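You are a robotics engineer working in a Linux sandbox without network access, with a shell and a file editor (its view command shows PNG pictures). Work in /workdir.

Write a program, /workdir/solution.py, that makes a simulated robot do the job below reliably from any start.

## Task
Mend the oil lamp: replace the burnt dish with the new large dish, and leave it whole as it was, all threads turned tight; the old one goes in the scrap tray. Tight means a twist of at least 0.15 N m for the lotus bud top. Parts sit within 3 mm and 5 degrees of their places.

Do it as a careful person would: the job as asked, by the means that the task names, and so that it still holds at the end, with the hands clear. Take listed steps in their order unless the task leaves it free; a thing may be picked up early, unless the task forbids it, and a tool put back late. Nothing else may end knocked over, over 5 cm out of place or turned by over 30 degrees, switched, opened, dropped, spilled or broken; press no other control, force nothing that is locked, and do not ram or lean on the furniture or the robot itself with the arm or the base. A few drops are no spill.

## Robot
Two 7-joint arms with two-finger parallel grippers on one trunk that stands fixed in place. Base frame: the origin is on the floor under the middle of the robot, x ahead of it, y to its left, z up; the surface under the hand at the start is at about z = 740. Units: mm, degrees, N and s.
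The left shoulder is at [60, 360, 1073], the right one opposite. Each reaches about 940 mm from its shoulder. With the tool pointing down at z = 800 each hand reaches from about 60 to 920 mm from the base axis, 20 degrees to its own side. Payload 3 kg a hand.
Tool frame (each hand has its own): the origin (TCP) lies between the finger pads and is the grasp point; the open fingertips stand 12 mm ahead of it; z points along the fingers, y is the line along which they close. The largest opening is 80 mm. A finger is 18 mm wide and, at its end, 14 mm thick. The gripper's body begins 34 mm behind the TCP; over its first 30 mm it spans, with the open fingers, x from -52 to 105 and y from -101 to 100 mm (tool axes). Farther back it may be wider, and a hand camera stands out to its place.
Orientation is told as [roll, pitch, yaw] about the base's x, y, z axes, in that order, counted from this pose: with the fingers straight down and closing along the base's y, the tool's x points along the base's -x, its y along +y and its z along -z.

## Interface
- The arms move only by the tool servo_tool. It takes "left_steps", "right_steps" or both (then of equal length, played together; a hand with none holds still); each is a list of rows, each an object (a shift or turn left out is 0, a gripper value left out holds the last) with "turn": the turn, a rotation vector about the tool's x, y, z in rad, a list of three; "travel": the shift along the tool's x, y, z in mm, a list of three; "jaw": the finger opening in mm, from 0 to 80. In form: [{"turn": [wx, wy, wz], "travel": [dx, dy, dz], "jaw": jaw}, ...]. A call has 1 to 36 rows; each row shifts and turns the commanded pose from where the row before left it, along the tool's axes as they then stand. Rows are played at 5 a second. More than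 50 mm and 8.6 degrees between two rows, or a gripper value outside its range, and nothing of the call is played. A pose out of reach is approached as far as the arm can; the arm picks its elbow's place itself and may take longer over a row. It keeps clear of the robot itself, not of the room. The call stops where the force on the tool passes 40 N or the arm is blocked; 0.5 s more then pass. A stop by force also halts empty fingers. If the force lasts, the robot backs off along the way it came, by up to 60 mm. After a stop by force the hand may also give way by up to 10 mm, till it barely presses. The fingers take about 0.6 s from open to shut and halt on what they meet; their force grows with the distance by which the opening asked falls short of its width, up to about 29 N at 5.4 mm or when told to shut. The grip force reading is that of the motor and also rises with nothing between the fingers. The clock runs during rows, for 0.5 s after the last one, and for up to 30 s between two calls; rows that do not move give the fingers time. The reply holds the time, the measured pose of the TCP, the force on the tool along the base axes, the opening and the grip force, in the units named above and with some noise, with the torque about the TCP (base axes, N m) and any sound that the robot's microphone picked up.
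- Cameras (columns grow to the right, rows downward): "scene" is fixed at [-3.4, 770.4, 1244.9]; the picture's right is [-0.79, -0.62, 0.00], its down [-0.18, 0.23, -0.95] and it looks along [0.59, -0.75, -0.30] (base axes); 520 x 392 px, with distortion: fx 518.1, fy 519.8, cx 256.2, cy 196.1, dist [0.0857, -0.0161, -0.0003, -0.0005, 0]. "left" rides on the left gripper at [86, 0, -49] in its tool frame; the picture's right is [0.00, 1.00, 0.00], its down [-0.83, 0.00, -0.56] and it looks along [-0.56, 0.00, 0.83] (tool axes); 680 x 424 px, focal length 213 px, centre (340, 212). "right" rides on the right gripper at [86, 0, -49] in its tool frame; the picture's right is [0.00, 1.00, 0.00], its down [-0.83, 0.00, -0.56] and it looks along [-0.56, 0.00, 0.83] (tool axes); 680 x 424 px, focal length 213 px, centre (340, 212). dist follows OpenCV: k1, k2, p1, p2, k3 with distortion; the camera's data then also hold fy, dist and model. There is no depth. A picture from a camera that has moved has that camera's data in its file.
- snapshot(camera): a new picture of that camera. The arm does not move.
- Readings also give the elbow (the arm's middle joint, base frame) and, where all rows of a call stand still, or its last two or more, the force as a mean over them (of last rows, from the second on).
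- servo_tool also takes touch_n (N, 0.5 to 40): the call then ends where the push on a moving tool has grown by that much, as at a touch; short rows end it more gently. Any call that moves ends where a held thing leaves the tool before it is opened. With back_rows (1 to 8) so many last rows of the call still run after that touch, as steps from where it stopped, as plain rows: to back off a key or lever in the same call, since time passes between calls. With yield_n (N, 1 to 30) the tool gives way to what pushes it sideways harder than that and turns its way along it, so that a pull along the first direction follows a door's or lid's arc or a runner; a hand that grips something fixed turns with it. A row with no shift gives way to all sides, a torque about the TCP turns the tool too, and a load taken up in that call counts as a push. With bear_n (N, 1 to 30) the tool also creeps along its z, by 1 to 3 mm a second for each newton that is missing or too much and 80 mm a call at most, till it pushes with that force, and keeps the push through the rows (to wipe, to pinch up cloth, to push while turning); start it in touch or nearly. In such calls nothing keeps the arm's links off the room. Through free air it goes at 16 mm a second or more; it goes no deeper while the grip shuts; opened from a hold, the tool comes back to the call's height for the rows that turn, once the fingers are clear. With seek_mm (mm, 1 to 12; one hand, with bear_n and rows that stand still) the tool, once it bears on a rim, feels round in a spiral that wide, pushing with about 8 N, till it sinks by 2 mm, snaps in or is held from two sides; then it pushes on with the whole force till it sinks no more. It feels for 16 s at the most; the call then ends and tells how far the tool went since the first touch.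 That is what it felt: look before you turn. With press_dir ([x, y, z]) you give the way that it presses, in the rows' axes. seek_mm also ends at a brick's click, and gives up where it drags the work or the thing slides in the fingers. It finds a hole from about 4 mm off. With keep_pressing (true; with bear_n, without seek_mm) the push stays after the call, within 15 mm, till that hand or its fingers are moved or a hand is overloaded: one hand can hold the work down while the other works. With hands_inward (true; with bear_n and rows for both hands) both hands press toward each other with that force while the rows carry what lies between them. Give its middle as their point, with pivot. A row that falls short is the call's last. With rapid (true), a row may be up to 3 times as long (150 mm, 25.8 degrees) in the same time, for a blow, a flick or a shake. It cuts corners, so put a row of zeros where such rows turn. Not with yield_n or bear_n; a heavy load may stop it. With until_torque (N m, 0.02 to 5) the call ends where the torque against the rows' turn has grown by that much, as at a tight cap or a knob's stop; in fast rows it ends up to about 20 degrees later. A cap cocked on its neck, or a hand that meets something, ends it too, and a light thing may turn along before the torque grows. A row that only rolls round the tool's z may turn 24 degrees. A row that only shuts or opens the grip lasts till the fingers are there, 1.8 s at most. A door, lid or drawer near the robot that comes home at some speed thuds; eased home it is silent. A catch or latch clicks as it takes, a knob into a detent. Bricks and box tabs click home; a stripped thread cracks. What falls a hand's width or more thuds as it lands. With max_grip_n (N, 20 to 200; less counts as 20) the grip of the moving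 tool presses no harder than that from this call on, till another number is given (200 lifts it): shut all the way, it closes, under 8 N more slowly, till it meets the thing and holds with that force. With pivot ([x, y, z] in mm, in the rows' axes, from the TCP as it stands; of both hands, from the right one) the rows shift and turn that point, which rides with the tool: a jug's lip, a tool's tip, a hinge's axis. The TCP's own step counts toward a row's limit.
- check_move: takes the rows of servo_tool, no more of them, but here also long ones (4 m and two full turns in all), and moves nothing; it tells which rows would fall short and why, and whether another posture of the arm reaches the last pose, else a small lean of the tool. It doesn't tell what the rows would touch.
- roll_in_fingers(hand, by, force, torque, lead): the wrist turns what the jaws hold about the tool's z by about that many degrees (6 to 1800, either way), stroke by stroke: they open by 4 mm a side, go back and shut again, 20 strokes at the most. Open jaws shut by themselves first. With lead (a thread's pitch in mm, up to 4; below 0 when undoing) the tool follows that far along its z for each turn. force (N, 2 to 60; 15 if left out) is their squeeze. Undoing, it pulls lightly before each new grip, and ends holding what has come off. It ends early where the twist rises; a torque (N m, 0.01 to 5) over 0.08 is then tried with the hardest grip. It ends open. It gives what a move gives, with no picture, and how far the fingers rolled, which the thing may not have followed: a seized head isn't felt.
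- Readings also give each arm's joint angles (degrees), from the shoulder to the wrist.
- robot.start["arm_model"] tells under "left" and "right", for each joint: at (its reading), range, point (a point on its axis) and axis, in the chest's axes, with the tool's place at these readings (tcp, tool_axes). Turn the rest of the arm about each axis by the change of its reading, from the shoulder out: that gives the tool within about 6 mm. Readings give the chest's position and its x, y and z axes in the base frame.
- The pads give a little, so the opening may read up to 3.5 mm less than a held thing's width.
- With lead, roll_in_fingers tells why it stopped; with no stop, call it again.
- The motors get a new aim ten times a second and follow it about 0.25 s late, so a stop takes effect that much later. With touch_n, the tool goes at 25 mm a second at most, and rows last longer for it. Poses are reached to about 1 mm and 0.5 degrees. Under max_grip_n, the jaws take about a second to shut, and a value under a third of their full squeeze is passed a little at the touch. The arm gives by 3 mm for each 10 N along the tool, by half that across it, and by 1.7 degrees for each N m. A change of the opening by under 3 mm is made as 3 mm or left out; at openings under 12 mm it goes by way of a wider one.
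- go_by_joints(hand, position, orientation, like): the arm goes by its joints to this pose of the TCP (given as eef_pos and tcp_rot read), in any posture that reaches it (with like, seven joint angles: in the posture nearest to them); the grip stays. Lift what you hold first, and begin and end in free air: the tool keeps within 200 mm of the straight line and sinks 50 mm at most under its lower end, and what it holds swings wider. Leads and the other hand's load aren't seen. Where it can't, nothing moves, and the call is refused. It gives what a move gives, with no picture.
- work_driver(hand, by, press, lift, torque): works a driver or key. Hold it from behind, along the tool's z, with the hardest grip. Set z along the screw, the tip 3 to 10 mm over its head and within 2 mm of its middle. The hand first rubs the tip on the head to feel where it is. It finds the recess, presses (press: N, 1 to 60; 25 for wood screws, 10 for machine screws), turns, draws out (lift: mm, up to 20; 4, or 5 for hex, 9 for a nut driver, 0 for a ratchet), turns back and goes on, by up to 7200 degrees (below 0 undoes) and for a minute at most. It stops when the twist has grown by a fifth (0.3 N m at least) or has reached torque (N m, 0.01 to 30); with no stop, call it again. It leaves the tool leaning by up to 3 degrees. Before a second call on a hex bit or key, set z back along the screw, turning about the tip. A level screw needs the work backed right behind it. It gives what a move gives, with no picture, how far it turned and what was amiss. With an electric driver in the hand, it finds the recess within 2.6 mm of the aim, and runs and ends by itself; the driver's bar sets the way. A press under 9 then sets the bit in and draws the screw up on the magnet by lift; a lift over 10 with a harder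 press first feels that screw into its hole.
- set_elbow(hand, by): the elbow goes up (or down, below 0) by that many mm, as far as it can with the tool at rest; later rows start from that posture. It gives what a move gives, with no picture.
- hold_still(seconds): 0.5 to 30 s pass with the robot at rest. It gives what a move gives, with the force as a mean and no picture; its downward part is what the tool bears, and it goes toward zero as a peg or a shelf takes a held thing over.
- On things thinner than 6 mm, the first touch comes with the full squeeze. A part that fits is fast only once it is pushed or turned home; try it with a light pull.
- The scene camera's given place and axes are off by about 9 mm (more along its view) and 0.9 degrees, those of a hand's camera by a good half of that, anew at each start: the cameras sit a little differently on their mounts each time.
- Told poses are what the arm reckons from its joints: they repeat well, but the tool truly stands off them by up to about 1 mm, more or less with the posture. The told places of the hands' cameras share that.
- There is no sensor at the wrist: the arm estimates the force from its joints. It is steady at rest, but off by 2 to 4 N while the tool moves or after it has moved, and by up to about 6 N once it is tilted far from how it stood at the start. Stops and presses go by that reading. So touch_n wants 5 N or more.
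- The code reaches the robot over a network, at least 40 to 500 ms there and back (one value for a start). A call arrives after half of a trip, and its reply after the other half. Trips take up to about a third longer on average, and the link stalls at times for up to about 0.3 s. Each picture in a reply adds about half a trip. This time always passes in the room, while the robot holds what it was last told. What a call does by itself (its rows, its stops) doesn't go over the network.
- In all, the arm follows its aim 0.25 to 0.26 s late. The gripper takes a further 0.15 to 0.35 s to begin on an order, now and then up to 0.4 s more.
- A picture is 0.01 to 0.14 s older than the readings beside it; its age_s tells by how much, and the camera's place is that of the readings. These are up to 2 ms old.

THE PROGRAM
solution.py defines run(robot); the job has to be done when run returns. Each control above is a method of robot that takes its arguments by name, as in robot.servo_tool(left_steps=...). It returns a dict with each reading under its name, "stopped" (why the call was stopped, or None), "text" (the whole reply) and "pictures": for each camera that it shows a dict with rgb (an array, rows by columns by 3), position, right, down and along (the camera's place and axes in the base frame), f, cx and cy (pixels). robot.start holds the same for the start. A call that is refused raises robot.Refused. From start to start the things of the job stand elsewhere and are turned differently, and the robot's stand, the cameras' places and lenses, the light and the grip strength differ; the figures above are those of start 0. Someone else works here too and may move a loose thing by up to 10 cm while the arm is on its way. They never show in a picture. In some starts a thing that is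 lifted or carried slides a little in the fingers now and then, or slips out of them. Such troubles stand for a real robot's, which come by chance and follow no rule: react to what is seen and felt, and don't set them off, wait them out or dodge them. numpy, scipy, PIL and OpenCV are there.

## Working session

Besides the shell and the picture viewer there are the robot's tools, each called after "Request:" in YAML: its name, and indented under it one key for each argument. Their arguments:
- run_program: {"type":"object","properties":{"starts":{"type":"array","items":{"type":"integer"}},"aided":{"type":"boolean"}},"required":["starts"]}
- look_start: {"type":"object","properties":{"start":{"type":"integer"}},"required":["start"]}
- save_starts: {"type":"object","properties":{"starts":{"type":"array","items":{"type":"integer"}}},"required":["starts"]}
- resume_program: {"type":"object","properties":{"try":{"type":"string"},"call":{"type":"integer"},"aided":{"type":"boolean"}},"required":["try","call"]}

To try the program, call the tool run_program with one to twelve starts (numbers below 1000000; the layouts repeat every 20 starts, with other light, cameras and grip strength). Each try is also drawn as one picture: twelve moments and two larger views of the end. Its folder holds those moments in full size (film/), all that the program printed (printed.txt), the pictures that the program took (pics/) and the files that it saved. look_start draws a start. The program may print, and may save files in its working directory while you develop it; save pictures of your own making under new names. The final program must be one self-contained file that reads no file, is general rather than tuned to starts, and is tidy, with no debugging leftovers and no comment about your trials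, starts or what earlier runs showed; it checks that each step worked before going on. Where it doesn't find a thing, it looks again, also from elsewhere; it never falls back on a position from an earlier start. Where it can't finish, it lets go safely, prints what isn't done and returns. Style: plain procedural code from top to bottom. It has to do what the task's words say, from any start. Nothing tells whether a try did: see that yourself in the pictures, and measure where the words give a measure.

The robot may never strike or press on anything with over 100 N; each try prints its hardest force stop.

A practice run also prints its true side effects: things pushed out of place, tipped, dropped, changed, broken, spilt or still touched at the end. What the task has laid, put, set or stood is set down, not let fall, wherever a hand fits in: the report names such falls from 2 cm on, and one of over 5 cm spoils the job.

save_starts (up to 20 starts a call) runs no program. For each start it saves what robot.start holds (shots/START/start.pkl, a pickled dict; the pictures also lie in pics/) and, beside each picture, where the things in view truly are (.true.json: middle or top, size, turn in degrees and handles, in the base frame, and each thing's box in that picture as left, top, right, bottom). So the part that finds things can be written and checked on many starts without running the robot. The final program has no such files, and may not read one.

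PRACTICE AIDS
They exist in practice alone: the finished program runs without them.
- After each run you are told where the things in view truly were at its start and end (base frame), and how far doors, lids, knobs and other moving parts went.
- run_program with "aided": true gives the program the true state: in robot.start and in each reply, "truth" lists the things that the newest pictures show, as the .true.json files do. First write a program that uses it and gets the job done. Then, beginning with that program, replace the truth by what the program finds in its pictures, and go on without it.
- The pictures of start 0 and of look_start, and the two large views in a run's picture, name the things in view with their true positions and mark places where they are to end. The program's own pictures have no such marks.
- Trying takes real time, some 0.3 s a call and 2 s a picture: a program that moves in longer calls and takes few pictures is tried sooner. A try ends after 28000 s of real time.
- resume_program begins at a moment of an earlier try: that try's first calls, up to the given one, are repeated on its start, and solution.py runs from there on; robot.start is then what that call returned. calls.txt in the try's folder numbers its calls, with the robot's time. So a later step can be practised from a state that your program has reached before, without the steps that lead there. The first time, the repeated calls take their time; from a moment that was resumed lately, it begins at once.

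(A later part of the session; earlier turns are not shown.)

```bash
cd /workdir && ls && wc -l src/*.py && cat build.sh m2.sh rep.sh && cat src/c_job.py
```

```text
__pycache__
build.sh
cal1.pkl
cal1.py
cal2.py
cams.py
data.py
dev.py
dev2.py
dev3.py
ds1.py
e1.py
e10.py
e11.py
e12.py
e2.py
e3.py
e4.py
e5.py
e6.py
e7.py
e8.py
e9.py
exp1.py
final.py
g.py
kin.py
lg.py
lg2.py
lgm.py
lib0.py
lib1.py
m2.sh
mock.py
mont.py
pics
rep.sh
runs
sheet.py
shots
solution.py
src
src_014
src_016
src_017
start0
survey.py
t1.py
t2.py
t3.py
t4.py
t5.py
t6.py
t7.py
t8.py
t9.py
v1.py
v2.py
v3.py
v4.py
view
  431 src/a_vision.py
  189 src/b_arm.py
  531 src/c_job.py
   88 src/z_dev.py
 1239 total
#!/bin/bash
cd /workdir; cat src/a_vision.py src/b_arm.py src/c_job.py > final.py
if [ "$1" = final ]; then cp final.py solution.py; else cat final.py src/z_dev.py > solution.py; fi
python -c "import solution" && wc -l final.py
#!/bin/bash
cd /workdir; export OMP_NUM_THREADS=1 OPENBLAS_NUM_THREADS=1
python mock.py $1 > /tmp/a.txt 2>&1 & python mock.py $2 > /tmp/b.txt 2>&1; wait
cat /tmp/a.txt /tmp/b.txt | grep -v "^The top is\|injected\|rammed top -2" | uniq -c | sed 's/np.float64//; s/^ *1 //' | cut -c1-150
#!/bin/bash
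for d in runs/$1_start*; do echo "== $d"; grep -E "plan|SLID|RAISED|False s|fallen|found|not bare|Error|choose None|left the tool|sits False" $d/out.txt | grep -v "^.*put_on_rod RAISED\|take RAISED stopped\|RAISED injected" | cut -c1-${2:-150} | head -${3:-14}; done


# ---------------------------------------------------------------- finding things

def past_held(view):
    if not ARM["held"]:
        return view
    return masked(view, [pixels for _, _, pixels in outlines(view, ARM["held"], *held_pose(view["tool"]))], 5)


def views_round(place):
    """Gathers views, first from three sides of the place and then from all along the table."""
    views = []
    sides = [place[:2] + offset for offset in ((0, 190), (-130, 20), (130, 20))]
    for spot in sides + [(600, -60), (430, -60), (430, 200), (680, 200), (560, 440)]:
        angle, reach = outward(spot), np.clip(apart(np.array(spot), SHOULDER), 360, 720)
        travel((at(SHOULDER, 1040) + reach * spin(angle)[:, 0], tilted(angle + 275, 30)))
        views.append(past_held(look()))
        yield views


def look_around(name):
    """Looks for a thing that is not where it was."""
    for views in views_round(THINGS[name][0] if name in THINGS else at((520, 0), TABLE)):
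        if locate(name, views):
            return
    raise Stuck(f"the {name} is nowhere to be seen")


def has_stayed(name, view, slack):
    """Looks the thing up again; tells whether it is within slack mm of where it was."""
    before = THINGS[name][0]
    if not locate(name, [view]):
        look_around(name)
        return False
    return np.linalg.norm(THINGS[name][0] - before) < slack


def survey():
    """Parks the right hand, calibrates the camera, maps the table and finds the things of the job."""
    start, pictures = measured("right"), [ARM["now"]["pictures"]["left"]]
    (place, axes), (camera, camera_axes) = measured(), told_camera(pictures[0])
    EYE["mount"] = axes.T @ (camera - place), axes.T @ camera_axes
    poses = [(start[0] + t * ((330, -500, 1180) - start[0]), start[1]) for t in np.linspace(0, 1, 17)[1:]]
    ARM["now"] = ARM["robot"].servo_tool(right_steps=rows_through(start, poses))
    for y, azimuth, lean in ((330, 180, 0), (300, 225, 20), (300, 270, 40), (-40, 270, 40), (100, 300, 40)):
        travel((np.array([520.0, y, 1130]), tilted(azimuth, lean)), jaw=None if gap() > 75 else 80)
        pictures.append(ARM["robot"].snapshot(camera="left")["pictures"]["left"])
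    calibrate(pictures)
    views = [make_view(picture, 80) for picture in pictures]
    map_table(views)
    ON_ROD.update({name: lift for name, lift in SEATS.items() if name != "large"})
    for name in ("lamp", "tray", "large"):
        if not locate(name, views):
            look_around(name)


def refine_camera():
    """Rolls the hand round the top: the lamp seems to circle by what is left of the camera's error."""
    places, frames = [], []
    for side in (252, 132, 12):
        roll_to(side)
        if not has_stayed("lamp", look(), 5):
            raise Mishap("the lamp has moved")
        places.append(THINGS["lamp"][0])
        frames.append(measured()[1])
    middle = np.mean(places, axis=0)
    error = np.mean([axes.T @ (place - middle) for place, axes in zip(places, frames)], axis=0)
    EYE.update(shift=EYE["shift"] - EYE["mount"][1].T @ error, refined=True)
    THINGS["lamp"] = middle, THINGS["lamp"][1]


def find_fallen(name):
    """Looks for a lost part. One that seems back on the rod is taken again, which proves that it is."""
    under, lift = list(ON_ROD.items())[-1]
    place, axes = THINGS["lamp"]
    may_sit = lift + HEIGHT[under] == SEATS[name] and apart(LOST[name], place) < 80
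    for views in views_round(LOST[name]):
        if len(views) in (3, 5, 8):
            seated = ranked_fits(name, views, [(place + seat_of(name) * UP, axes)] if may_sit else [], [], (2,))[0][1]
            pose, score = search(name, views)
            if max(seated, score) > SURE:
                break
    if score > max(seated, SEEN):
        THINGS[name] = pose
        STRAYS.add(name)
    elif may_sit:
        ON_ROD[name] = seat_of(name)
    else:
        raise Stuck(f"the {name} is nowhere to be seen")
    del LOST[name]
    if name in ON_ROD:
        take(name)


# ---------------------------------------------------------------- taking and laying down

def held_pose(tool):
    offset, turn = ARM["hold"]
    return tool[0] + tool[1] @ offset, tool[1] @ turn


def note_hold(tool, pose):
    ARM["hold"] = tool[1].T @ (pose[0] - tool[0]), tool[1].T @ pose[1]


def overlean(lean):
    """By how much a lean is too great for the hand to come down to the table."""
    return lean - np.clip(lean, -26, 48)


def tool_for(place, yaw):
    """The tool pose that stands the held part at this place and yaw, as upright as the hand's lean allows."""
    offset, turn = ARM["hold"]
    axes = spin(yaw) @ turn.T
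    axes = axes @ Rot.from_euler("y", -overlean(lean_of(axes)), degrees=True).as_matrix()
    return over(TABLE, place - lowest_point(ARM["held"], axes @ turn) * UP - axes @ offset, axes)


def grips(name):
    return abs(gap() - GRIPS[name][1]) < 4 and ARM["now"]["left_grasp_force"] > 8


def over(floor, place, axes):
    """The tool pose, raised if its fingertips would meet the floor."""
    return at(place, max(place[2], floor + 1 + 12 * abs(axes[2, 2]) + 9 * abs(axes[2, 0]))), axes


def grip_place(name):
    place, axes = pose_of(name)
    return place + GRIPS[name][0] * axes[:, 2]


def floor_of(name):
    place, axes = pose_of(name)
    return place[2] + lowest_point(name, axes)


def grip_pose(name, axes):
    return over(floor_of(name), grip_place(name), axes)


def grip_options(name):
    place, axes = pose_of(name)
    usual = GRIPS[name][2]
    if tilt_of(axes) < 20:
        leans = [usual] if name in ON_ROD else [-25, 0, 20, 40, 48]
        turns = [(6 * (lean != usual), tilted(outward(place) + side, lean)) for lean in leans for side in range(30, 325, 7)]
    else:
        heading = math.degrees(math.atan2(axes[1, 2], axes[0, 2]))
        turns = [tilted(heading + side, lean) for side in (0, 180) for lean in (-28, -20, 0, 20, 35, 43, 50)]
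        turns = [(min(abs(overlean(lean_of(turn, axes[:, 2]))) / 3, 10), turn) for turn in turns]
    failed = [turn for part, turn in ARM["failed"] if part == name]
    return [(cost + 3 * sum(np.trace(turn.T @ other) > 2.7 for other in failed), grip_pose(name, turn)) for cost, turn in turns]


def reach_for(name):
    """Brings the open fingers round the part, looking again on the way in case it was moved."""
    thing = "lamp" if name in ON_ROD else name
    for _ in range(5):
        grip = choose(grip_options(name), thing)
        if grip is None:
            STRAYS.add(name)
            raise Mishap(f"the hand has no room to take the {name}")
        axes = grip[1]
        hover = raised(grip, travel_height() if apart(grip[0], THINGS["lamp"][0]) < 110 else grip[0][2] + 65)
        travel(hover, jaw=GRIPS[name][1] + 14)
        if not has_stayed(thing, look(), 6):
            continue
        grip = grip_pose(name, axes)
        move([raised(grip, hover[0][2] - 10), raised(grip, grip[0][2] + 35)], 13)
        if feel(grip[0][2], 12):
            ARM["failed"].append((name, axes))
            raise Mishap(f"the fingers meet something on their way to the {name}")
        if has_stayed(thing, look(), 4):
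            if np.linalg.norm(grip_pose(name, axes)[0] - measured()[0]) > 1.2:
                move([grip_pose(name, axes)])
            return
    raise Mishap(f"the {name} does not stay where it is seen")


def close_on(name, **options):
    servo([{"jaw": 0}], **options)
    if not grips(name):
        ARM["failed"].append((name, ARM["aim"][1]))
        if name not in ON_ROD or gap() < 15:
            LOST[name] = pose_of(name)[0]
            ON_ROD.pop(name, None)
            THINGS.pop(name, None)
        servo([{"jaw": GRIPS[name][1] + 14}])
        raise Mishap(f"the fingers missed the {name}")


def take(name):
    """Grips the part and lifts it off the rod, or holds it where it lies."""
    reach_for(name)
    if name == "top" and name in ON_ROD:
        pose = unscrew()
    else:
        close_on(name)
        pose = pose_of(name)
    tool = measured()
    across = tool[1][:, 1]
    note_hold(tool, (pose[0] - across * (across @ (middle_of(name, pose) - tool[0])), pose[1]))
    ARM.update(held=name, regrip=False)
    THINGS.pop(name, None)
    STRAYS.discard(name)
    if ON_ROD.pop(name, None):
        move([raised(ARM["aim"], TRAVEL_HEIGHT + 5)], 20)


def check_hold(view):
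    """Makes sure that the part is still held, and follows it if it has slid. Tells whether it has."""
    name, tool = ARM["held"], view["tool"]
    if not grips(name):
        raise Mishap(f"the {name} slipped out")
    before = held_pose(tool)
    x, y, z = tool[1].T
    spins = [np.r_[0, 0, 0, before[1][:, 2]]] if SHAPES[name][2] else []
    swing = 2 * np.r_[np.cross(np.radians(y), before[0] - tool[0]), y]
    slides = [np.r_[way, 0, 0, 0] for way in ([x, z] if spins else [z if lean_of(tool[1]) < 20 else 0.5 * x + 0.87 * z])]
    found = fit([view], name, before, np.array(slides + spins))
    swung = fit([view], name, before, np.array(slides + spins + [swing]))
    pose, score = swung if swung[1] > found[1] + 0.12 and name != "bead" else found
    slid = score > SURE and (np.linalg.norm(pose[0] - before[0]) > 3 or tilt_of(before[1].T @ pose[1]) > 6)
    if score > SURE:
        note_hold(tool, pose if slid else (before[0], before[1] @ spin(yaw_of(before[1].T @ pose[1]))))
    return slid


def let_go():
    name = ARM["held"]
    move([raised(ARM["aim"], ARM["aim"][0][2] + 1)], loaded=True)
    servo([{"jaw": GRIPS[name][1] + 12}])
    ARM["held"] = None


def free_spots(name):
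    """Places on bare wood for the part, with their cost: near the lamp, but out of the way of later steps."""
    spots = GRID[::5, ::5].reshape(-1, 2)
    radius = RADIUS[name]
    spots = spots[(cells(MAP["room"], spots) > radius + 15) & (cells(MAP["inside"], spots) > radius + 45)]
    cost = apart(spots, THINGS["lamp"][0]) / 80
    for other, (place, _) in THINGS.items():
        space = apart(spots, place) - radius - RADIUS[other] * (1.4 if other == "tray" else 1)
        wanted = 130 if other == "large" else 70 if other in ("lamp", "tray") else 60
        cost += np.clip(wanted - space, 0, None) / 15 + 99 * (space < 45)
    return [(cost[i], at(spots[i], TABLE)) for i in np.argsort(cost)[:120] if cost[i] < 50]


def is_bare(view, place, radius):
    """Looks whether the wood is still bare round this place, and strikes it off the map if not."""
    near = apart(GRID, place) < radius + 12
    other = from_above([dict(view, other=view["colours"].max(axis=2, keepdims=True).repeat(2, axis=2))], "other", TABLE)
    if (other[near][:, 0] > 0.5).mean() < 0.12:
        return True
    MAP["room"][apart(GRID, place) < 50] = 0
    return False


def goal_options(name, goal):
    if goal == "rod":
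        place, axes = THINGS["lamp"]
        yaws = yaw_of(axes) + np.arange(0, 360, 72 if SHAPES[name][2] else 8)
        return [(0, tool_for(place + seat_of(name) * UP, yaw)) for yaw in yaws]
    if goal == "tray":
        return [(0, tool_for(THINGS["tray"][0] + TRAY_FLOOR * UP, yaw)) for yaw in range(0, 360, 8)]
    spots = free_spots(name)
    return [(cost - spots[0][0], tool_for(spot, yaw)) for cost, spot in spots for yaw in range(0, 360, 20)]


def carry_to(name, goal):
    """Carries the part to a view of its goal. Returns the tool pose that puts it there."""
    thing = {"rod": "lamp", "tray": "tray"}.get(goal)
    for attempt in range(6):
        tool = choose(goal_options(name, goal), "lamp" if goal == "rod" else None, peek=goal != "table")
        if tool is None:
            break
        place, axes = held_pose(tool)
        place[2] += lowest_point(name, axes)
        travel(standoff(tool) if thing else raised(tool, tool[0][2] + 60))
        view, known = look(), THINGS.get(thing)
        slid = check_hold(view)
        if not (has_stayed(thing, past_held(view), 3 if goal == "rod" else 6) if thing else is_bare(past_held(view), place, RADIUS[name])):
            continue
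        if goal == "rod":
            THINGS["lamp"] = known
        if not slid or attempt > 1:
            return tool_for(place, yaw_of(axes))
    ARM["regrip"] = True
    raise Mishap(f"the hand finds no way to bring the {name} to the {goal}")


def set_down(name, goal):
    """Lowers the part to the table or the tray till it stands, lets go, and looks that it does."""
    tool = carry_to(name, goal)
    place, axes = held_pose(tool)
    move([raised(tool, ARM["aim"][0][2]), raised(tool, tool[0][2] + 40)])
    if not feel(tool[0][2] - 8) or not grips(name):
        raise Mishap(f"nothing bears the {name}")
    if measured()[0][2] > tool[0][2] + 14:
        MAP["room"][apart(GRID, place) < 60] = 0
        raise Mishap(f"something lies under the {name}")
    let_go()
    if ARM["regrip"] or tilt_of(axes) > 10:
        LOST[name] = place
        return
    THINGS[name] = at(place, TABLE + TRAY_FLOOR * (goal == "tray")), spin(yaw_of(axes))
    move([raised(ARM["aim"], tool[0][2] + 65)], 25)
    has_stayed(name, look(), 5)


def lies_in_tray(name):
    return name in THINGS and in_tray(middle_of(name, THINGS[name]), RADIUS[name] - 16)


def held_for_rod(name):
    offset, turn = ARM["hold"]
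    lean, height = lean_of(turn.T), -offset @ turn[:, 2]
    upright = not overlean(lean) if name == "bead" else abs(lean - GRIPS[name][2]) < 7
    return upright and -3 < height - GRIPS[name][0] < 9 and not ARM["regrip"]


def slide_onto_rod(name, tool):
    """Lowers the part over the rod, feeling for the hole wherever it catches, till it sits."""
    seat = tool[0][2]
    mouth = seat - seat_of(name) + ROD_END
    move([raised(tool, TRAVEL_HEIGHT), raised(tool, mouth + 9)], 30)
    force = 6
    for width in (2, 3, 4, 5, 0):
        if not feel(seat - 8, force) or not grips(name) or apart(measured()[0], tool[0]) > 6:
            break
        if measured()[0][2] < seat + (2.5 if name == "top" else 8):
            return
        if measured()[0][2] < mouth - 8:
            force += 3
        elif width:
            servo([{}] * 3, bear_n=4, seek_mm=width, press_dir=(ARM["aim"][1].T @ -UP).tolist())
            ARM["aim"] = measured()
    ARM["regrip"] = True
    raise Mishap(f"the {name} does not go down the rod")


def sits_right(name):
    """Looks whether a dish on the rod is turned as the old ones were."""
    tool = ARM["aim"]
    move([raised(tool, TRAVEL_HEIGHT), standoff(tool)], 30)
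    lift = ON_ROD.pop(name)
    place, axes = THINGS["lamp"]
    pose, score = fit([look()], name, (place + lift * UP, axes), SLIDE_AND_SPIN)
    ON_ROD[name] = lift
    return score < SEEN or abs(yaw_of(axes.T @ pose[1])) < 3.5


def put_on_rod(name):
    """Puts the held part on the rod; one that is not held right for that is laid down to be taken anew."""
    tool = carry_to(name, "rod") if held_for_rod(name) else None
    if not held_for_rod(name):
        return set_down(name, "table")
    slide_onto_rod(name, tool)
    if name == "top":
        start_thread()
    else:
        let_go()
        ON_ROD[name] = seat_of(name)
    if SHAPES[name][2] and not sits_right(name):
        take(name)


# ---------------------------------------------------------------- the thread

def centre_on_top(side):
    """Opens the hand, rolls it to this bearing and centres it on the top."""
    roll_to(side, GRIPS["top"][1] + 10 if grips("top") else None, grip_place("top"))
    if not has_stayed("lamp", look(), 6):
        raise Mishap("the lamp has moved")
    if apart(grip_place("top"), measured()[0]) > 0.9:
        move([(grip_place("top"), ARM["aim"][1])], loaded=True)


def turn_top(side, press=0.0, **options):
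    """Turns the gripped top to this bearing. Pressing down by so many mm keeps the foot from turning along."""
    ON_ROD["top"] -= roll_to(side, None, ARM["aim"][0] - press * UP, **options) / 360 * PITCH


def unscrew():
    """Turns the top off stroke by stroke, till a light pull lifts it. Returns its pose."""
    if not EYE.get("refined"):
        refine_camera()
    for stroke in range(18):
        centre_on_top(12)
        close_on("top")
        if stroke == 0:
            turn_top(72, 3)
        turn_top(275, -2 if stroke == 0 else 0)
        if ON_ROD["top"] > seat_of("top") + 0.4 * PITCH:
            ON_ROD["top"], height = seat_of("top"), ARM["aim"][0][2]
            base = at(measured()[0], TABLE + seat_of("top"))
            if not feel(height + 8, 6) and grips("top"):
                return base + 8 * UP, np.eye(3)
            move([raised(ARM["aim"], height)], loaded=True)
    raise Stuck("the top does not come off its thread")


def start_thread():
    ARM["held"] = None
    ON_ROD["top"] = seat_of("top")
    turn_top(12, 2)


def twist_let_go():
    """The twist that the top bears, read as the change of torque when the fingers open."""
    held = ARM["robot"].hold_still(seconds=0.5)["left_wrist_torque"][2]
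    servo([{"jaw": GRIPS["top"][1] + 10}])
    return held - ARM["robot"].hold_still(seconds=0.5)["left_wrist_torque"][2]


def screw_tight():
    """Runs the top down its thread, then turns it on in short steps as far as it goes.

    It goes no farther when the fingers slip or the foot turns along; both take more than the twist asked for.
    """
    if np.linalg.norm(grip_place("top") - measured()[0]) > 8:
        reach_for("top")
    twists, foot = [], None
    for _ in range(45):
        to_go = (ON_ROD["top"] - SEATS["top"]) / PITCH * 360 + TIGHT / TWIST_PER_DEGREE
        step = min(to_go, 263) if not twists else 7 if len(twists) < 5 or max(twists[-2:]) > TIGHT / 2 else 20
        centre_on_top(275 if bearing(ARM["aim"]) - step < 11 else bearing(ARM["aim"]))
        dragged = len(twists) > 2 and yaw_of(THINGS["lamp"][1].T @ foot) > 2
        if dragged or len(twists) > 4 and np.median(twists[-5:]) > 0.75 * TIGHT:
            print(f"The top is tight; after the last steps it still bore up to {max(twists[-3:]):.2f} N m")
            ARM["tight"] = True
            return
        foot = foot if twists else THINGS["lamp"][1]
        close_on("top", max_grip_n=32)
        turn_top(bearing(ARM["aim"]) - step, 2.5)
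        if twists or to_go < 264:
            twists.append(twist_let_go())
    raise Stuck("the top does not get tight")


# ---------------------------------------------------------------- the job

def next_step():
    """The part that has to move next and where to, or None when all are in their places.

    A stray part comes first; the lamp is taken apart as far as the hand needs room for it.
    """
    stack, strays = list(ON_ROD), sorted(STRAYS & set(THINGS))
    in_order = stack == WHOLE[:len(stack)]
    wanted = WHOLE[len(stack)] if in_order and stack != WHOLE else None
    if ARM["held"]:
        name = ARM["held"]
    elif strays or not in_order:
        name = next((name for name in strays if choose(grip_options(name), name)), stack[-1])
    else:
        name = wanted if lies_in_tray("burnt") else "burnt"
    if name == "stem":
        raise Stuck(f"the hand has no room to take the {strays[0]}")
    return name and (name, "tray" if name == "burnt" else "rod" if name == wanted and not strays else "table")


def last_look():
    """Looks that the lamp stands whole and that the burnt dish still lies in the tray."""
    for name in ("lamp", "tray"):
        place = THINGS[name][0]
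        travel((at(place - 110 * spin(outward(place) + 275)[:, 0], 1010), tilted(outward(place) + 275, 30)))
        view = look()
        has_stayed(name, view, 5)
    has_stayed("burnt", view, 5)
    return lies_in_tray("burnt")


def mend():
    """Does step after step; after a mishap the next step follows from where the parts then are."""
    mishaps = 0
    for _ in range(12 * PATIENCE):
        try:
            for name in list(LOST):
                find_fallen(name)
            step = next_step()
            if step and not ARM["held"]:
                take(step[0])
            elif step and step[1] == "rod":
                put_on_rod(step[0])
            elif step:
                set_down(*step)
            elif not ARM["tight"]:
                screw_tight()
            elif last_look():
                return
        except Mishap as mishap:
            print(f"Mishap: {mishap}")
            if ARM["held"] and not grips(ARM["held"]):
                LOST[ARM["held"]], ARM["held"] = held_pose(measured())[0], None
            mishaps += 1
            if mishaps > PATIENCE:
                break
    raise Stuck("too much has gone wrong")


def withdraw():
    """Lays down what is still held and takes the hand clear."""
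    try:
        if ARM["held"] and grips(ARM["held"]):
            set_down(ARM["held"], "table")
    except (Mishap, Stuck, ARM["robot"].Refused) as trouble:
        print(f"Letting go where the hand is: {trouble}")
        if ARM["held"]:
            feel(TABLE)
    try:
        move([raised(ARM["aim"], 1080)], 30, jaw=45)
    except (Mishap, ARM["robot"].Refused) as trouble:
        print(f"The hand is not clear: {trouble}")


def run(robot):
    for state in (ARM, EYE, MAP, THINGS, ON_ROD, LOST, STRAYS):
        state.clear()
    ARM.update(robot=robot, now=robot.start, held=None, tight=False, failed=[])
    ARM["aim"] = measured()
    try:
        survey()
        mend()
    except (Stuck, Mishap, robot.Refused) as trouble:
        undone = [f"the {name} is not on the lamp" for name in WHOLE[3:] if name not in ON_ROD]
        undone += ["the top is not tight"] * (not ARM["tight"])
        undone += ["the burnt dish is not in the tray"] * (not lies_in_tray("burnt"))
        print(f"Stopped, as {trouble}. Not done: {', '.join(undone) or 'the last look'}.")
    withdraw()
```

```bash
cd /workdir && cat src/b_arm.py src/z_dev.py
```

```text
# ---------------------------------------------------------------- moving the hand

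def tilted(azimuth, lean):
    """Tool axes with the fingers leaning toward the azimuth and the camera on top."""
    return spin(azimuth) @ Rot.from_euler("y", -lean, degrees=True).as_matrix() @ np.diag([1.0, -1.0, -1.0])


def lean_of(axes, up=UP):
    """The hand's lean against this axis; below 0 the camera is on the low side."""
    return math.degrees(math.atan2(axes[:, 0] @ up, -axes[:, 2] @ up))


def outward(place):
    return math.degrees(math.atan2(place[1] - SHOULDER[1], place[0] - SHOULDER[0]))


def bearing(pose):
    """The hand's azimuth counted from the line out of the shoulder; the wrist cannot wind past its ends."""
    return (yaw_of(pose[1]) + 180 - outward(pose[0]) + 10) % 360 - 10


def raised(pose, height):
    return at(pose[0], height), pose[1]


def measured(side="left"):
    turn = Rot.from_euler("xyz", ARM["now"][side + "_tcp_rot"], degrees=True).as_matrix()
    return np.array(ARM["now"][side + "_eef_pos"], float), turn @ np.diag([-1.0, 1.0, -1.0])


def gap():
    return ARM["now"]["left_finger_gap"]


def servo(rows, **options):
    ARM["now"] = ARM["robot"].servo_tool(left_steps=rows, **options)
    return ARM["now"]["stopped"]


def path(start, ends, pace, turn=8):
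    """Poses along straight lines through the ends, at most pace mm and turn degrees apart."""
    poses = []
    for a, b in zip([start] + ends, ends):
        swing = bearing(b) + outward(b[0]) - bearing(a) - outward(a[0])
        rest = Rot.from_matrix(a[1].T @ spin(-swing) @ b[1]).as_rotvec()
        count = math.ceil(max(np.linalg.norm(b[0] - a[0]) / pace, math.hypot(swing, math.degrees(np.linalg.norm(rest))) / turn) - 1e-3)
        poses += [(a[0] + t * (b[0] - a[0]), spin(t * swing) @ a[1] @ Rot.from_rotvec(t * rest).as_matrix())
                  for t in np.linspace(0, 1, count + 1)[1:]]
    return poses


def rows_through(start, poses):
    return [{"travel": (a[1].T @ (b[0] - a[0])).tolist(), "turn": Rot.from_matrix(a[1].T @ b[1]).as_rotvec().tolist()}
            for a, b in zip([start] + poses, poses)]


def move(ends, pace=45, jaw=None, loaded=False):
    """Sets the jaws, then goes through the poses. Rows count from the commanded pose, kept in ARM["aim"]."""
    rows = [] if jaw is None else [{"jaw": jaw}]
    rows += rows_through(ARM["aim"], path(ARM["aim"], ends, pace)) + [{}]
    for first in range(0, len(rows), 36):
        stopped = servo(rows[first:first + 36])
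        if stopped:
            ARM["aim"] = measured()
            raise Mishap(stopped)
    (place, axes), (true_place, true_axes) = ends[-1], measured()
    if np.linalg.norm(true_place - place) > 6:
        ARM["aim"] = true_place, true_axes
        raise Mishap("the hand fell short")
    trust = 0 if loaded else 0.25
    ARM["aim"] = place + trust * (true_place - place), axes @ Rot.from_rotvec(trust * Rot.from_matrix(axes.T @ true_axes).as_rotvec()).as_matrix()


def feel(height, force=5):
    """Goes straight up or down to this height. Tells whether a touch ended the move."""
    end = raised(ARM["aim"], height)
    stopped = servo(rows_through(ARM["aim"], path(ARM["aim"], [end], 15)) or [{}], touch_n=force)
    ARM["aim"] = end if not stopped else raised(end, measured()[0][2]) if "row's line" in stopped else measured()
    return bool(stopped)


def roll_to(goal, jaw=None, place=None, **options):
    """Sets the jaws, steps to the place and rolls the upright hand to this bearing. Returns its clockwise turn."""
    before = bearing(ARM["aim"])
    count = math.ceil(abs(before - goal) / 23.5)
    start = ARM["aim"] if place is None else (place, tilted(yaw_of(ARM["aim"][1]) + 180, 0))
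    rows = ([] if jaw is None else [{"jaw": jaw}]) + rows_through(ARM["aim"], path(ARM["aim"], [start], 13))
    rows += [{"turn": [0, 0, math.radians(before - goal) / count]} for _ in range(count)]
    ARM["aim"] = measured() if servo(rows + [{}], **options) else (start[0], spin(goal - before) @ start[1])
    return before - bearing(ARM["aim"])


def travel_height():
    return TRAVEL_HEIGHT + (25 if "top" in ON_ROD else 0)


def route(start, end):
    """Up, across and down. The leaning hand comes upright on the way to get past the shoulder's side."""
    height = max(travel_height(), end[0][2])
    legs = [raised(start, max(height, start[0][2])), raised(end, height), end]
    if min(bearing(start), bearing(end)) < 200 and max(abs(lean_of(start[1])), abs(lean_of(end[1]))) > 10 and height < 1100:
        sides = [(at(pose[0], height + 60), tilted(outward(pose[0]) + np.clip(bearing(pose), 20, 270), 0)) for pose in (start, end)]
        legs[1:1] = sides if abs(bearing(start) - bearing(end)) > 20 else []
    return legs


def travel(end, jaw=None):
    move(route(ARM["aim"], end), jaw=jaw)


def look():
    return make_view(ARM["robot"].snapshot(camera="left")["pictures"]["left"], gap())


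# ---------------------------------------------------------------- choosing poses

def hand_points():
    boxes = [(-9, 9, 34, -12, 12), (-12, 12, 52, -36, -22), (-18, 18, 101, -55, -36), (-31, 31, 101, -100, -55),
             (-52, -31, 42, -80, -44), (77, 111, 25, -84, -50), (32, 83, 12, -100, -74), (-50, 50, 50, -260, -100),
             (-70, 70, 70, -400, -260)]
    points = []
    for x0, x1, y, z0, z1 in boxes:
        sides = [np.linspace(low, high, math.ceil((high - low) / 14) + 1) for low, high in ((x0, x1), (-y, y), (z0, z1))]
        points += [p for p in itertools.product(*sides) if p[0] in (x0, x1) or abs(p[1]) == y or p[2] in (z0, z1)]
    return np.array([(x, y, z) for x, y, z in points if z < -12 or abs(y) > 18])


HAND = hand_points()


def obstacle_heights(ignore):
    """The heights of all but one thing: as they are, with a close margin and with a wide one."""
    heights = MAP["wall"].copy()
    for name, pose in THINGS.items():
        middle = middle_of(name, pose)
        local = (GRID - middle[:2]) @ spin(yaw_of(pose[1]))[:2, :2]
        for part, lift in stack_of(name) if name != ignore else []:
            if part == "tray":
                layers = [(np.abs(np.abs(local).max(axis=2) - 82) < 3, HEIGHT[part])]
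            elif tilt_of(pose[1]) > 20:
                layers = [(apart(GRID, middle) < max(RADIUS[part], HEIGHT[part] / 2), 2 * middle[2] - TABLE - pose[0][2] + 8)]
            else:
                layers = [(apart(GRID, middle) < max(r, 6), z) for z, r in SHAPES[part][1]]
                layers.append((apart(GRID, middle) < RADIUS[part], PLATE * (part in DISHES)))
            for inside, height in layers:
                heights[inside] = np.maximum(heights[inside], pose[0][2] + lift + height)
    return [cv2.dilate(heights, disc(margin)) for margin in (0, 6, 22)]


def strain(pose):
    """How awkward a pose is for the arm; about 0 at ease."""
    side, lean = bearing(pose), max(lean_of(pose[1]), 0)
    reach = np.linalg.norm(pose[0][:2] - 180 * pose[1][:2, 2] - SHOULDER)
    backward = -pose[1][:, 2] @ spin(outward(pose[0]))[:, 0]
    return (abs(side - 250 - 0.6 * lean) / 40 + max(side - 280 - lean, 30 - side, 0) / 2 + 100 * max(backward - 0.35, 0)
            + max(reach - 735, 0) / 12 + max(400 - reach, 0) / 15)


def standoff(pose):
    """Where the camera sees the goal past the part in the hand."""
    back = 235 * pose[1][:, 2]
    return at(pose[0] - back, travel_height()), pose[1]


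def choose(options, ignore, peek=False):
    """The best of the (cost, pose) options that keeps the hand off the things and lies within reach."""
    exact, close, wide = obstacle_heights(ignore)
    options = [(cost + max(strain(pose), strain(standoff(pose)) if peek else 0), pose) for cost, pose in options]
    rated = []
    for cost, pose in sorted(options, key=lambda option: option[0])[:1500]:
        points = pose[0] + HAND @ pose[1].T
        body = points[HAND[:, 2] < -12]
        body = np.vstack([body, body + standoff(pose)[0] - pose[0]]) if peek else body
        if cost < 20 and (points[:, 2] > np.maximum(cells(exact, points), TABLE - 1)).all() and (body[:, 2] > cells(close, body)).all():
            rated.append((cost + np.clip(np.max(cells(wide, points) - points[:, 2]) / 8, 0, 3), pose))
    rated.sort(key=lambda option: option[0])
    for _ in range(8):
        if not rated:
            break
        pose = rated[0][1]
        legs = route(ARM["aim"], standoff(pose)) + [raised(pose, TRAVEL_HEIGHT), pose] if peek else route(ARM["aim"], pose)
        reply = ARM["robot"].check_move(left_steps=rows_through(ARM["aim"], path(ARM["aim"], legs, 250, 45)) or [{}])
        if "row" not in str(reply.get("left hand would fall short")):
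            return pose
        rated = [(cost, other) for cost, other in rated
                 if np.linalg.norm(other[0] - pose[0]) > 40 or np.trace(other[1].T @ pose[1]) < 2.96]
    return None


# ================================================================ development logging
import pickle, time, traceback
_LOG, _OUT = [], []
_run = run
def _p(*a):
    _OUT[0].write(f"{ARM.get('now', {}).get('clock', 0):6.1f} " + " ".join(str(x) for x in a) + "\n"); _OUT[0].flush()
INJECT = 0.22
_PLAN, _WAY = {}, [0]
def _plan(start):
    rng = np.random.default_rng(int(abs(start["left_eef_pos"][0] * 1e4 + start["right_eef_pos"][1] * 10)))
    _PLAN.clear()
    for name in ("top", "bead", "small", "spool", "burnt", "large"):
        for where in ("rod", "table"):
            if INJECT and rng.random() < INJECT * (1.5 if name in ("top", "bead") and where == "rod" else 1):
                _PLAN[name, where] = rng.uniform(25, 70) if rng.random() < 0.8 else rng.uniform(70, 300)
    _p("plan", {k: round(v) for k, v in _PLAN.items()})
def _inject(kw):
    if not ARM.get("held"):
        _WAY[:] = [0, "rod" if ARM.get("aim") and ARM["aim"][0][2] > 800 else "table"]; return False
    key = ARM["held"], _WAY[1]
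    if key not in _PLAN or len(kw) > 1: return False
    for i, row in enumerate(kw["left_steps"]):
        d = np.linalg.norm(row.get("travel", 0))
        if _WAY[0] + d > _PLAN[key]:
            t = (_PLAN.pop(key) - _WAY[0]) / d
            kw["left_steps"] = kw["left_steps"][:i] + [{k: (np.array(v) * t).tolist() for k, v in row.items()}, {"jaw": gap() + 9}, {}, {}]
            return True
        _WAY[0] += d
class _Proxy:
    def __init__(self, robot): self.r, self.start, self.Refused = robot, robot.start, robot.Refused; _LOG.append(("start", {}, {k: v for k, v in robot.start.items() if k != "pictures"}))
    def __getattr__(self, name):
        def call(**kw):
            slip = name == "servo_tool" and _inject(kw)
            r = getattr(self.r, name)(**kw)
            if slip:
                r = self.r.servo_tool(left_steps=[{"jaw": 0}, {}]); r["stopped"] = "injected slip"
            _LOG.append((name, kw, {k: v for k, v in r.items() if k != "pictures"}))
            if name == "snapshot": ARM["truth"] = r.get("truth")
            if name == "check_move" and "fall short:" in r["text"]: _p("  check", r["text"][:150])
            if name == "servo_tool" and r["stopped"] and "as much as was asked" not in r["stopped"]: _p("  STOP", r["stopped"])
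            return r
        return call
_NAMES = dict(lamp="oil lamp foot", large="large dish", burnt="burnt dish", small="small dish", spool="lamp spool", bead="red enamel bead", top="lotus bud top", tray="scrap")
def _err(name, pose):
    t = [t for t in ARM.get("truth") or [] if t["name"] == _NAMES[name]]
    if not t: return f"{np.round(pose[0], 1)} yaw {yaw_of(pose[1]):.1f}"
    t = t[0]; off = {"large": 5.9, "burnt": 5.9, "small": 3.9}.get(name, 0); a = math.radians(t["yaw"] - 90)
    c = np.array(t.get("centre", t.get("top")), float) - off * np.array([math.cos(a), math.sin(a), 0])
    mid = pose[0] + pose[1][:, 2] * {"lamp": 90, "tray": 4}.get(name, HEIGHT.get(name, 0) / 2)
    return f"err {np.round(mid - c, 1).tolist()} yaw {(yaw_of(pose[1]) - t['yaw'] + 90 + 36) % 72 - 36:.1f} tilt {math.degrees(math.acos(min(1, pose[1][2, 2]))):.1f}/{t.get('tilt')}"
def _wrap(name, after=None):
    f = globals()[name]
    def g(*a, **k):
        try: r = f(*a, **k)
        except (Mishap, Stuck) as e:
            _p(name, "RAISED", str(e)[:90]); raise
        if after: after(r, *a, **k)
        return r
    globals()[name] = g
def _pose(p): return "None" if p is None else f"{np.round(p[0], 1).tolist()} b{bearing(p):.0f} l{lean_of(p[1]):.0f}"
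_FIT = [None]
_FITS = []
_wrap("fit", lambda r, *a, **k: (_FIT.__setitem__(0, r), _FITS.append(r)))
def _score(p): return max([s for q, s in _FITS[-30:] if q is p] or [0])
_wrap("locate", lambda r, n, v: _p("  locate", n, r, f"s{_score(THINGS.get(n)):.2f}", _err(n, THINGS[n]) if r else ""))
_wrap("check_hold", lambda r, v: _p("  hold", "SLID" * bool(r), f"s{_FITS[-2][1]:.2f}/{_FITS[-1][1]:.2f} fit", _err(ARM["held"], _FITS[-2][0]), "| kept", _err(ARM["held"], held_pose(v["tool"])), "gap", gap()))
_wrap("choose", lambda r, *a, **k: _p("  choose", _pose(r)))
_wrap("feel", lambda r, h, *a: _p("  feel", r, round(h, 1), ARM["now"]["left_eef_pos"], ARM["now"]["left_wrist_force"]))
_wrap("twist_let_go", lambda r: _p("  twist", round(r, 2), "past", round((169 - ON_ROD["top"]) * 360), "grip", _GRIP[0], "true", [t["yaw"] for t in ARM.get("truth") or [] if t["name"] in (_NAMES["lamp"], _NAMES["top"])]))
_GRIP = [0]
_wrap("close_on", lambda r, n, **k: _GRIP.__setitem__(0, ARM["now"]["left_grasp_force"]))
_wrap("sits_right", lambda r, n: _p("  sits", r, f"s{_FIT[0][1]:.2f}", _err(n, _FIT[0][0]), f"rel {yaw_of(THINGS['lamp'][1].T @ _FIT[0][0][1]):.1f}"))
_wrap("take", lambda r, n: _p("took", n, "call", len(_LOG) - 1))
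_wrap("set_down", lambda r, *a: _p("LAID", *a, "call", len(_LOG) - 1))
_wrap("put_on_rod", lambda r, *a: _p("PUT", *a, "call", len(_LOG) - 1))
_wrap("is_bare", lambda r, *a: r or _p("  not bare"))
_wrap("search", lambda r, n, v: _p("  fallen", n, len(v), f"s{r[1]:.2f}", r[0] and _err(n, r[0]), [(t["centre"], t["tilt"]) for t in ARM.get("truth") or [] if t["name"] == _NAMES[n]]))
_wrap("screw_tight"); _wrap("find_fallen", lambda r, n: _p("found", n, n in ON_ROD, "call", len(_LOG) - 1))
def run(robot):
    _LOG.clear(); _OUT[:] = [open("out.txt", "w")]
    _plan(robot.start)
    try: _run(_Proxy(robot))
    except Exception:
        _p(traceback.format_exc()); print(traceback.format_exc()[-600:])
    finally:
        if not hasattr(type(robot), "mock"): pickle.dump(_LOG, open("log.pkl", "wb"))
```

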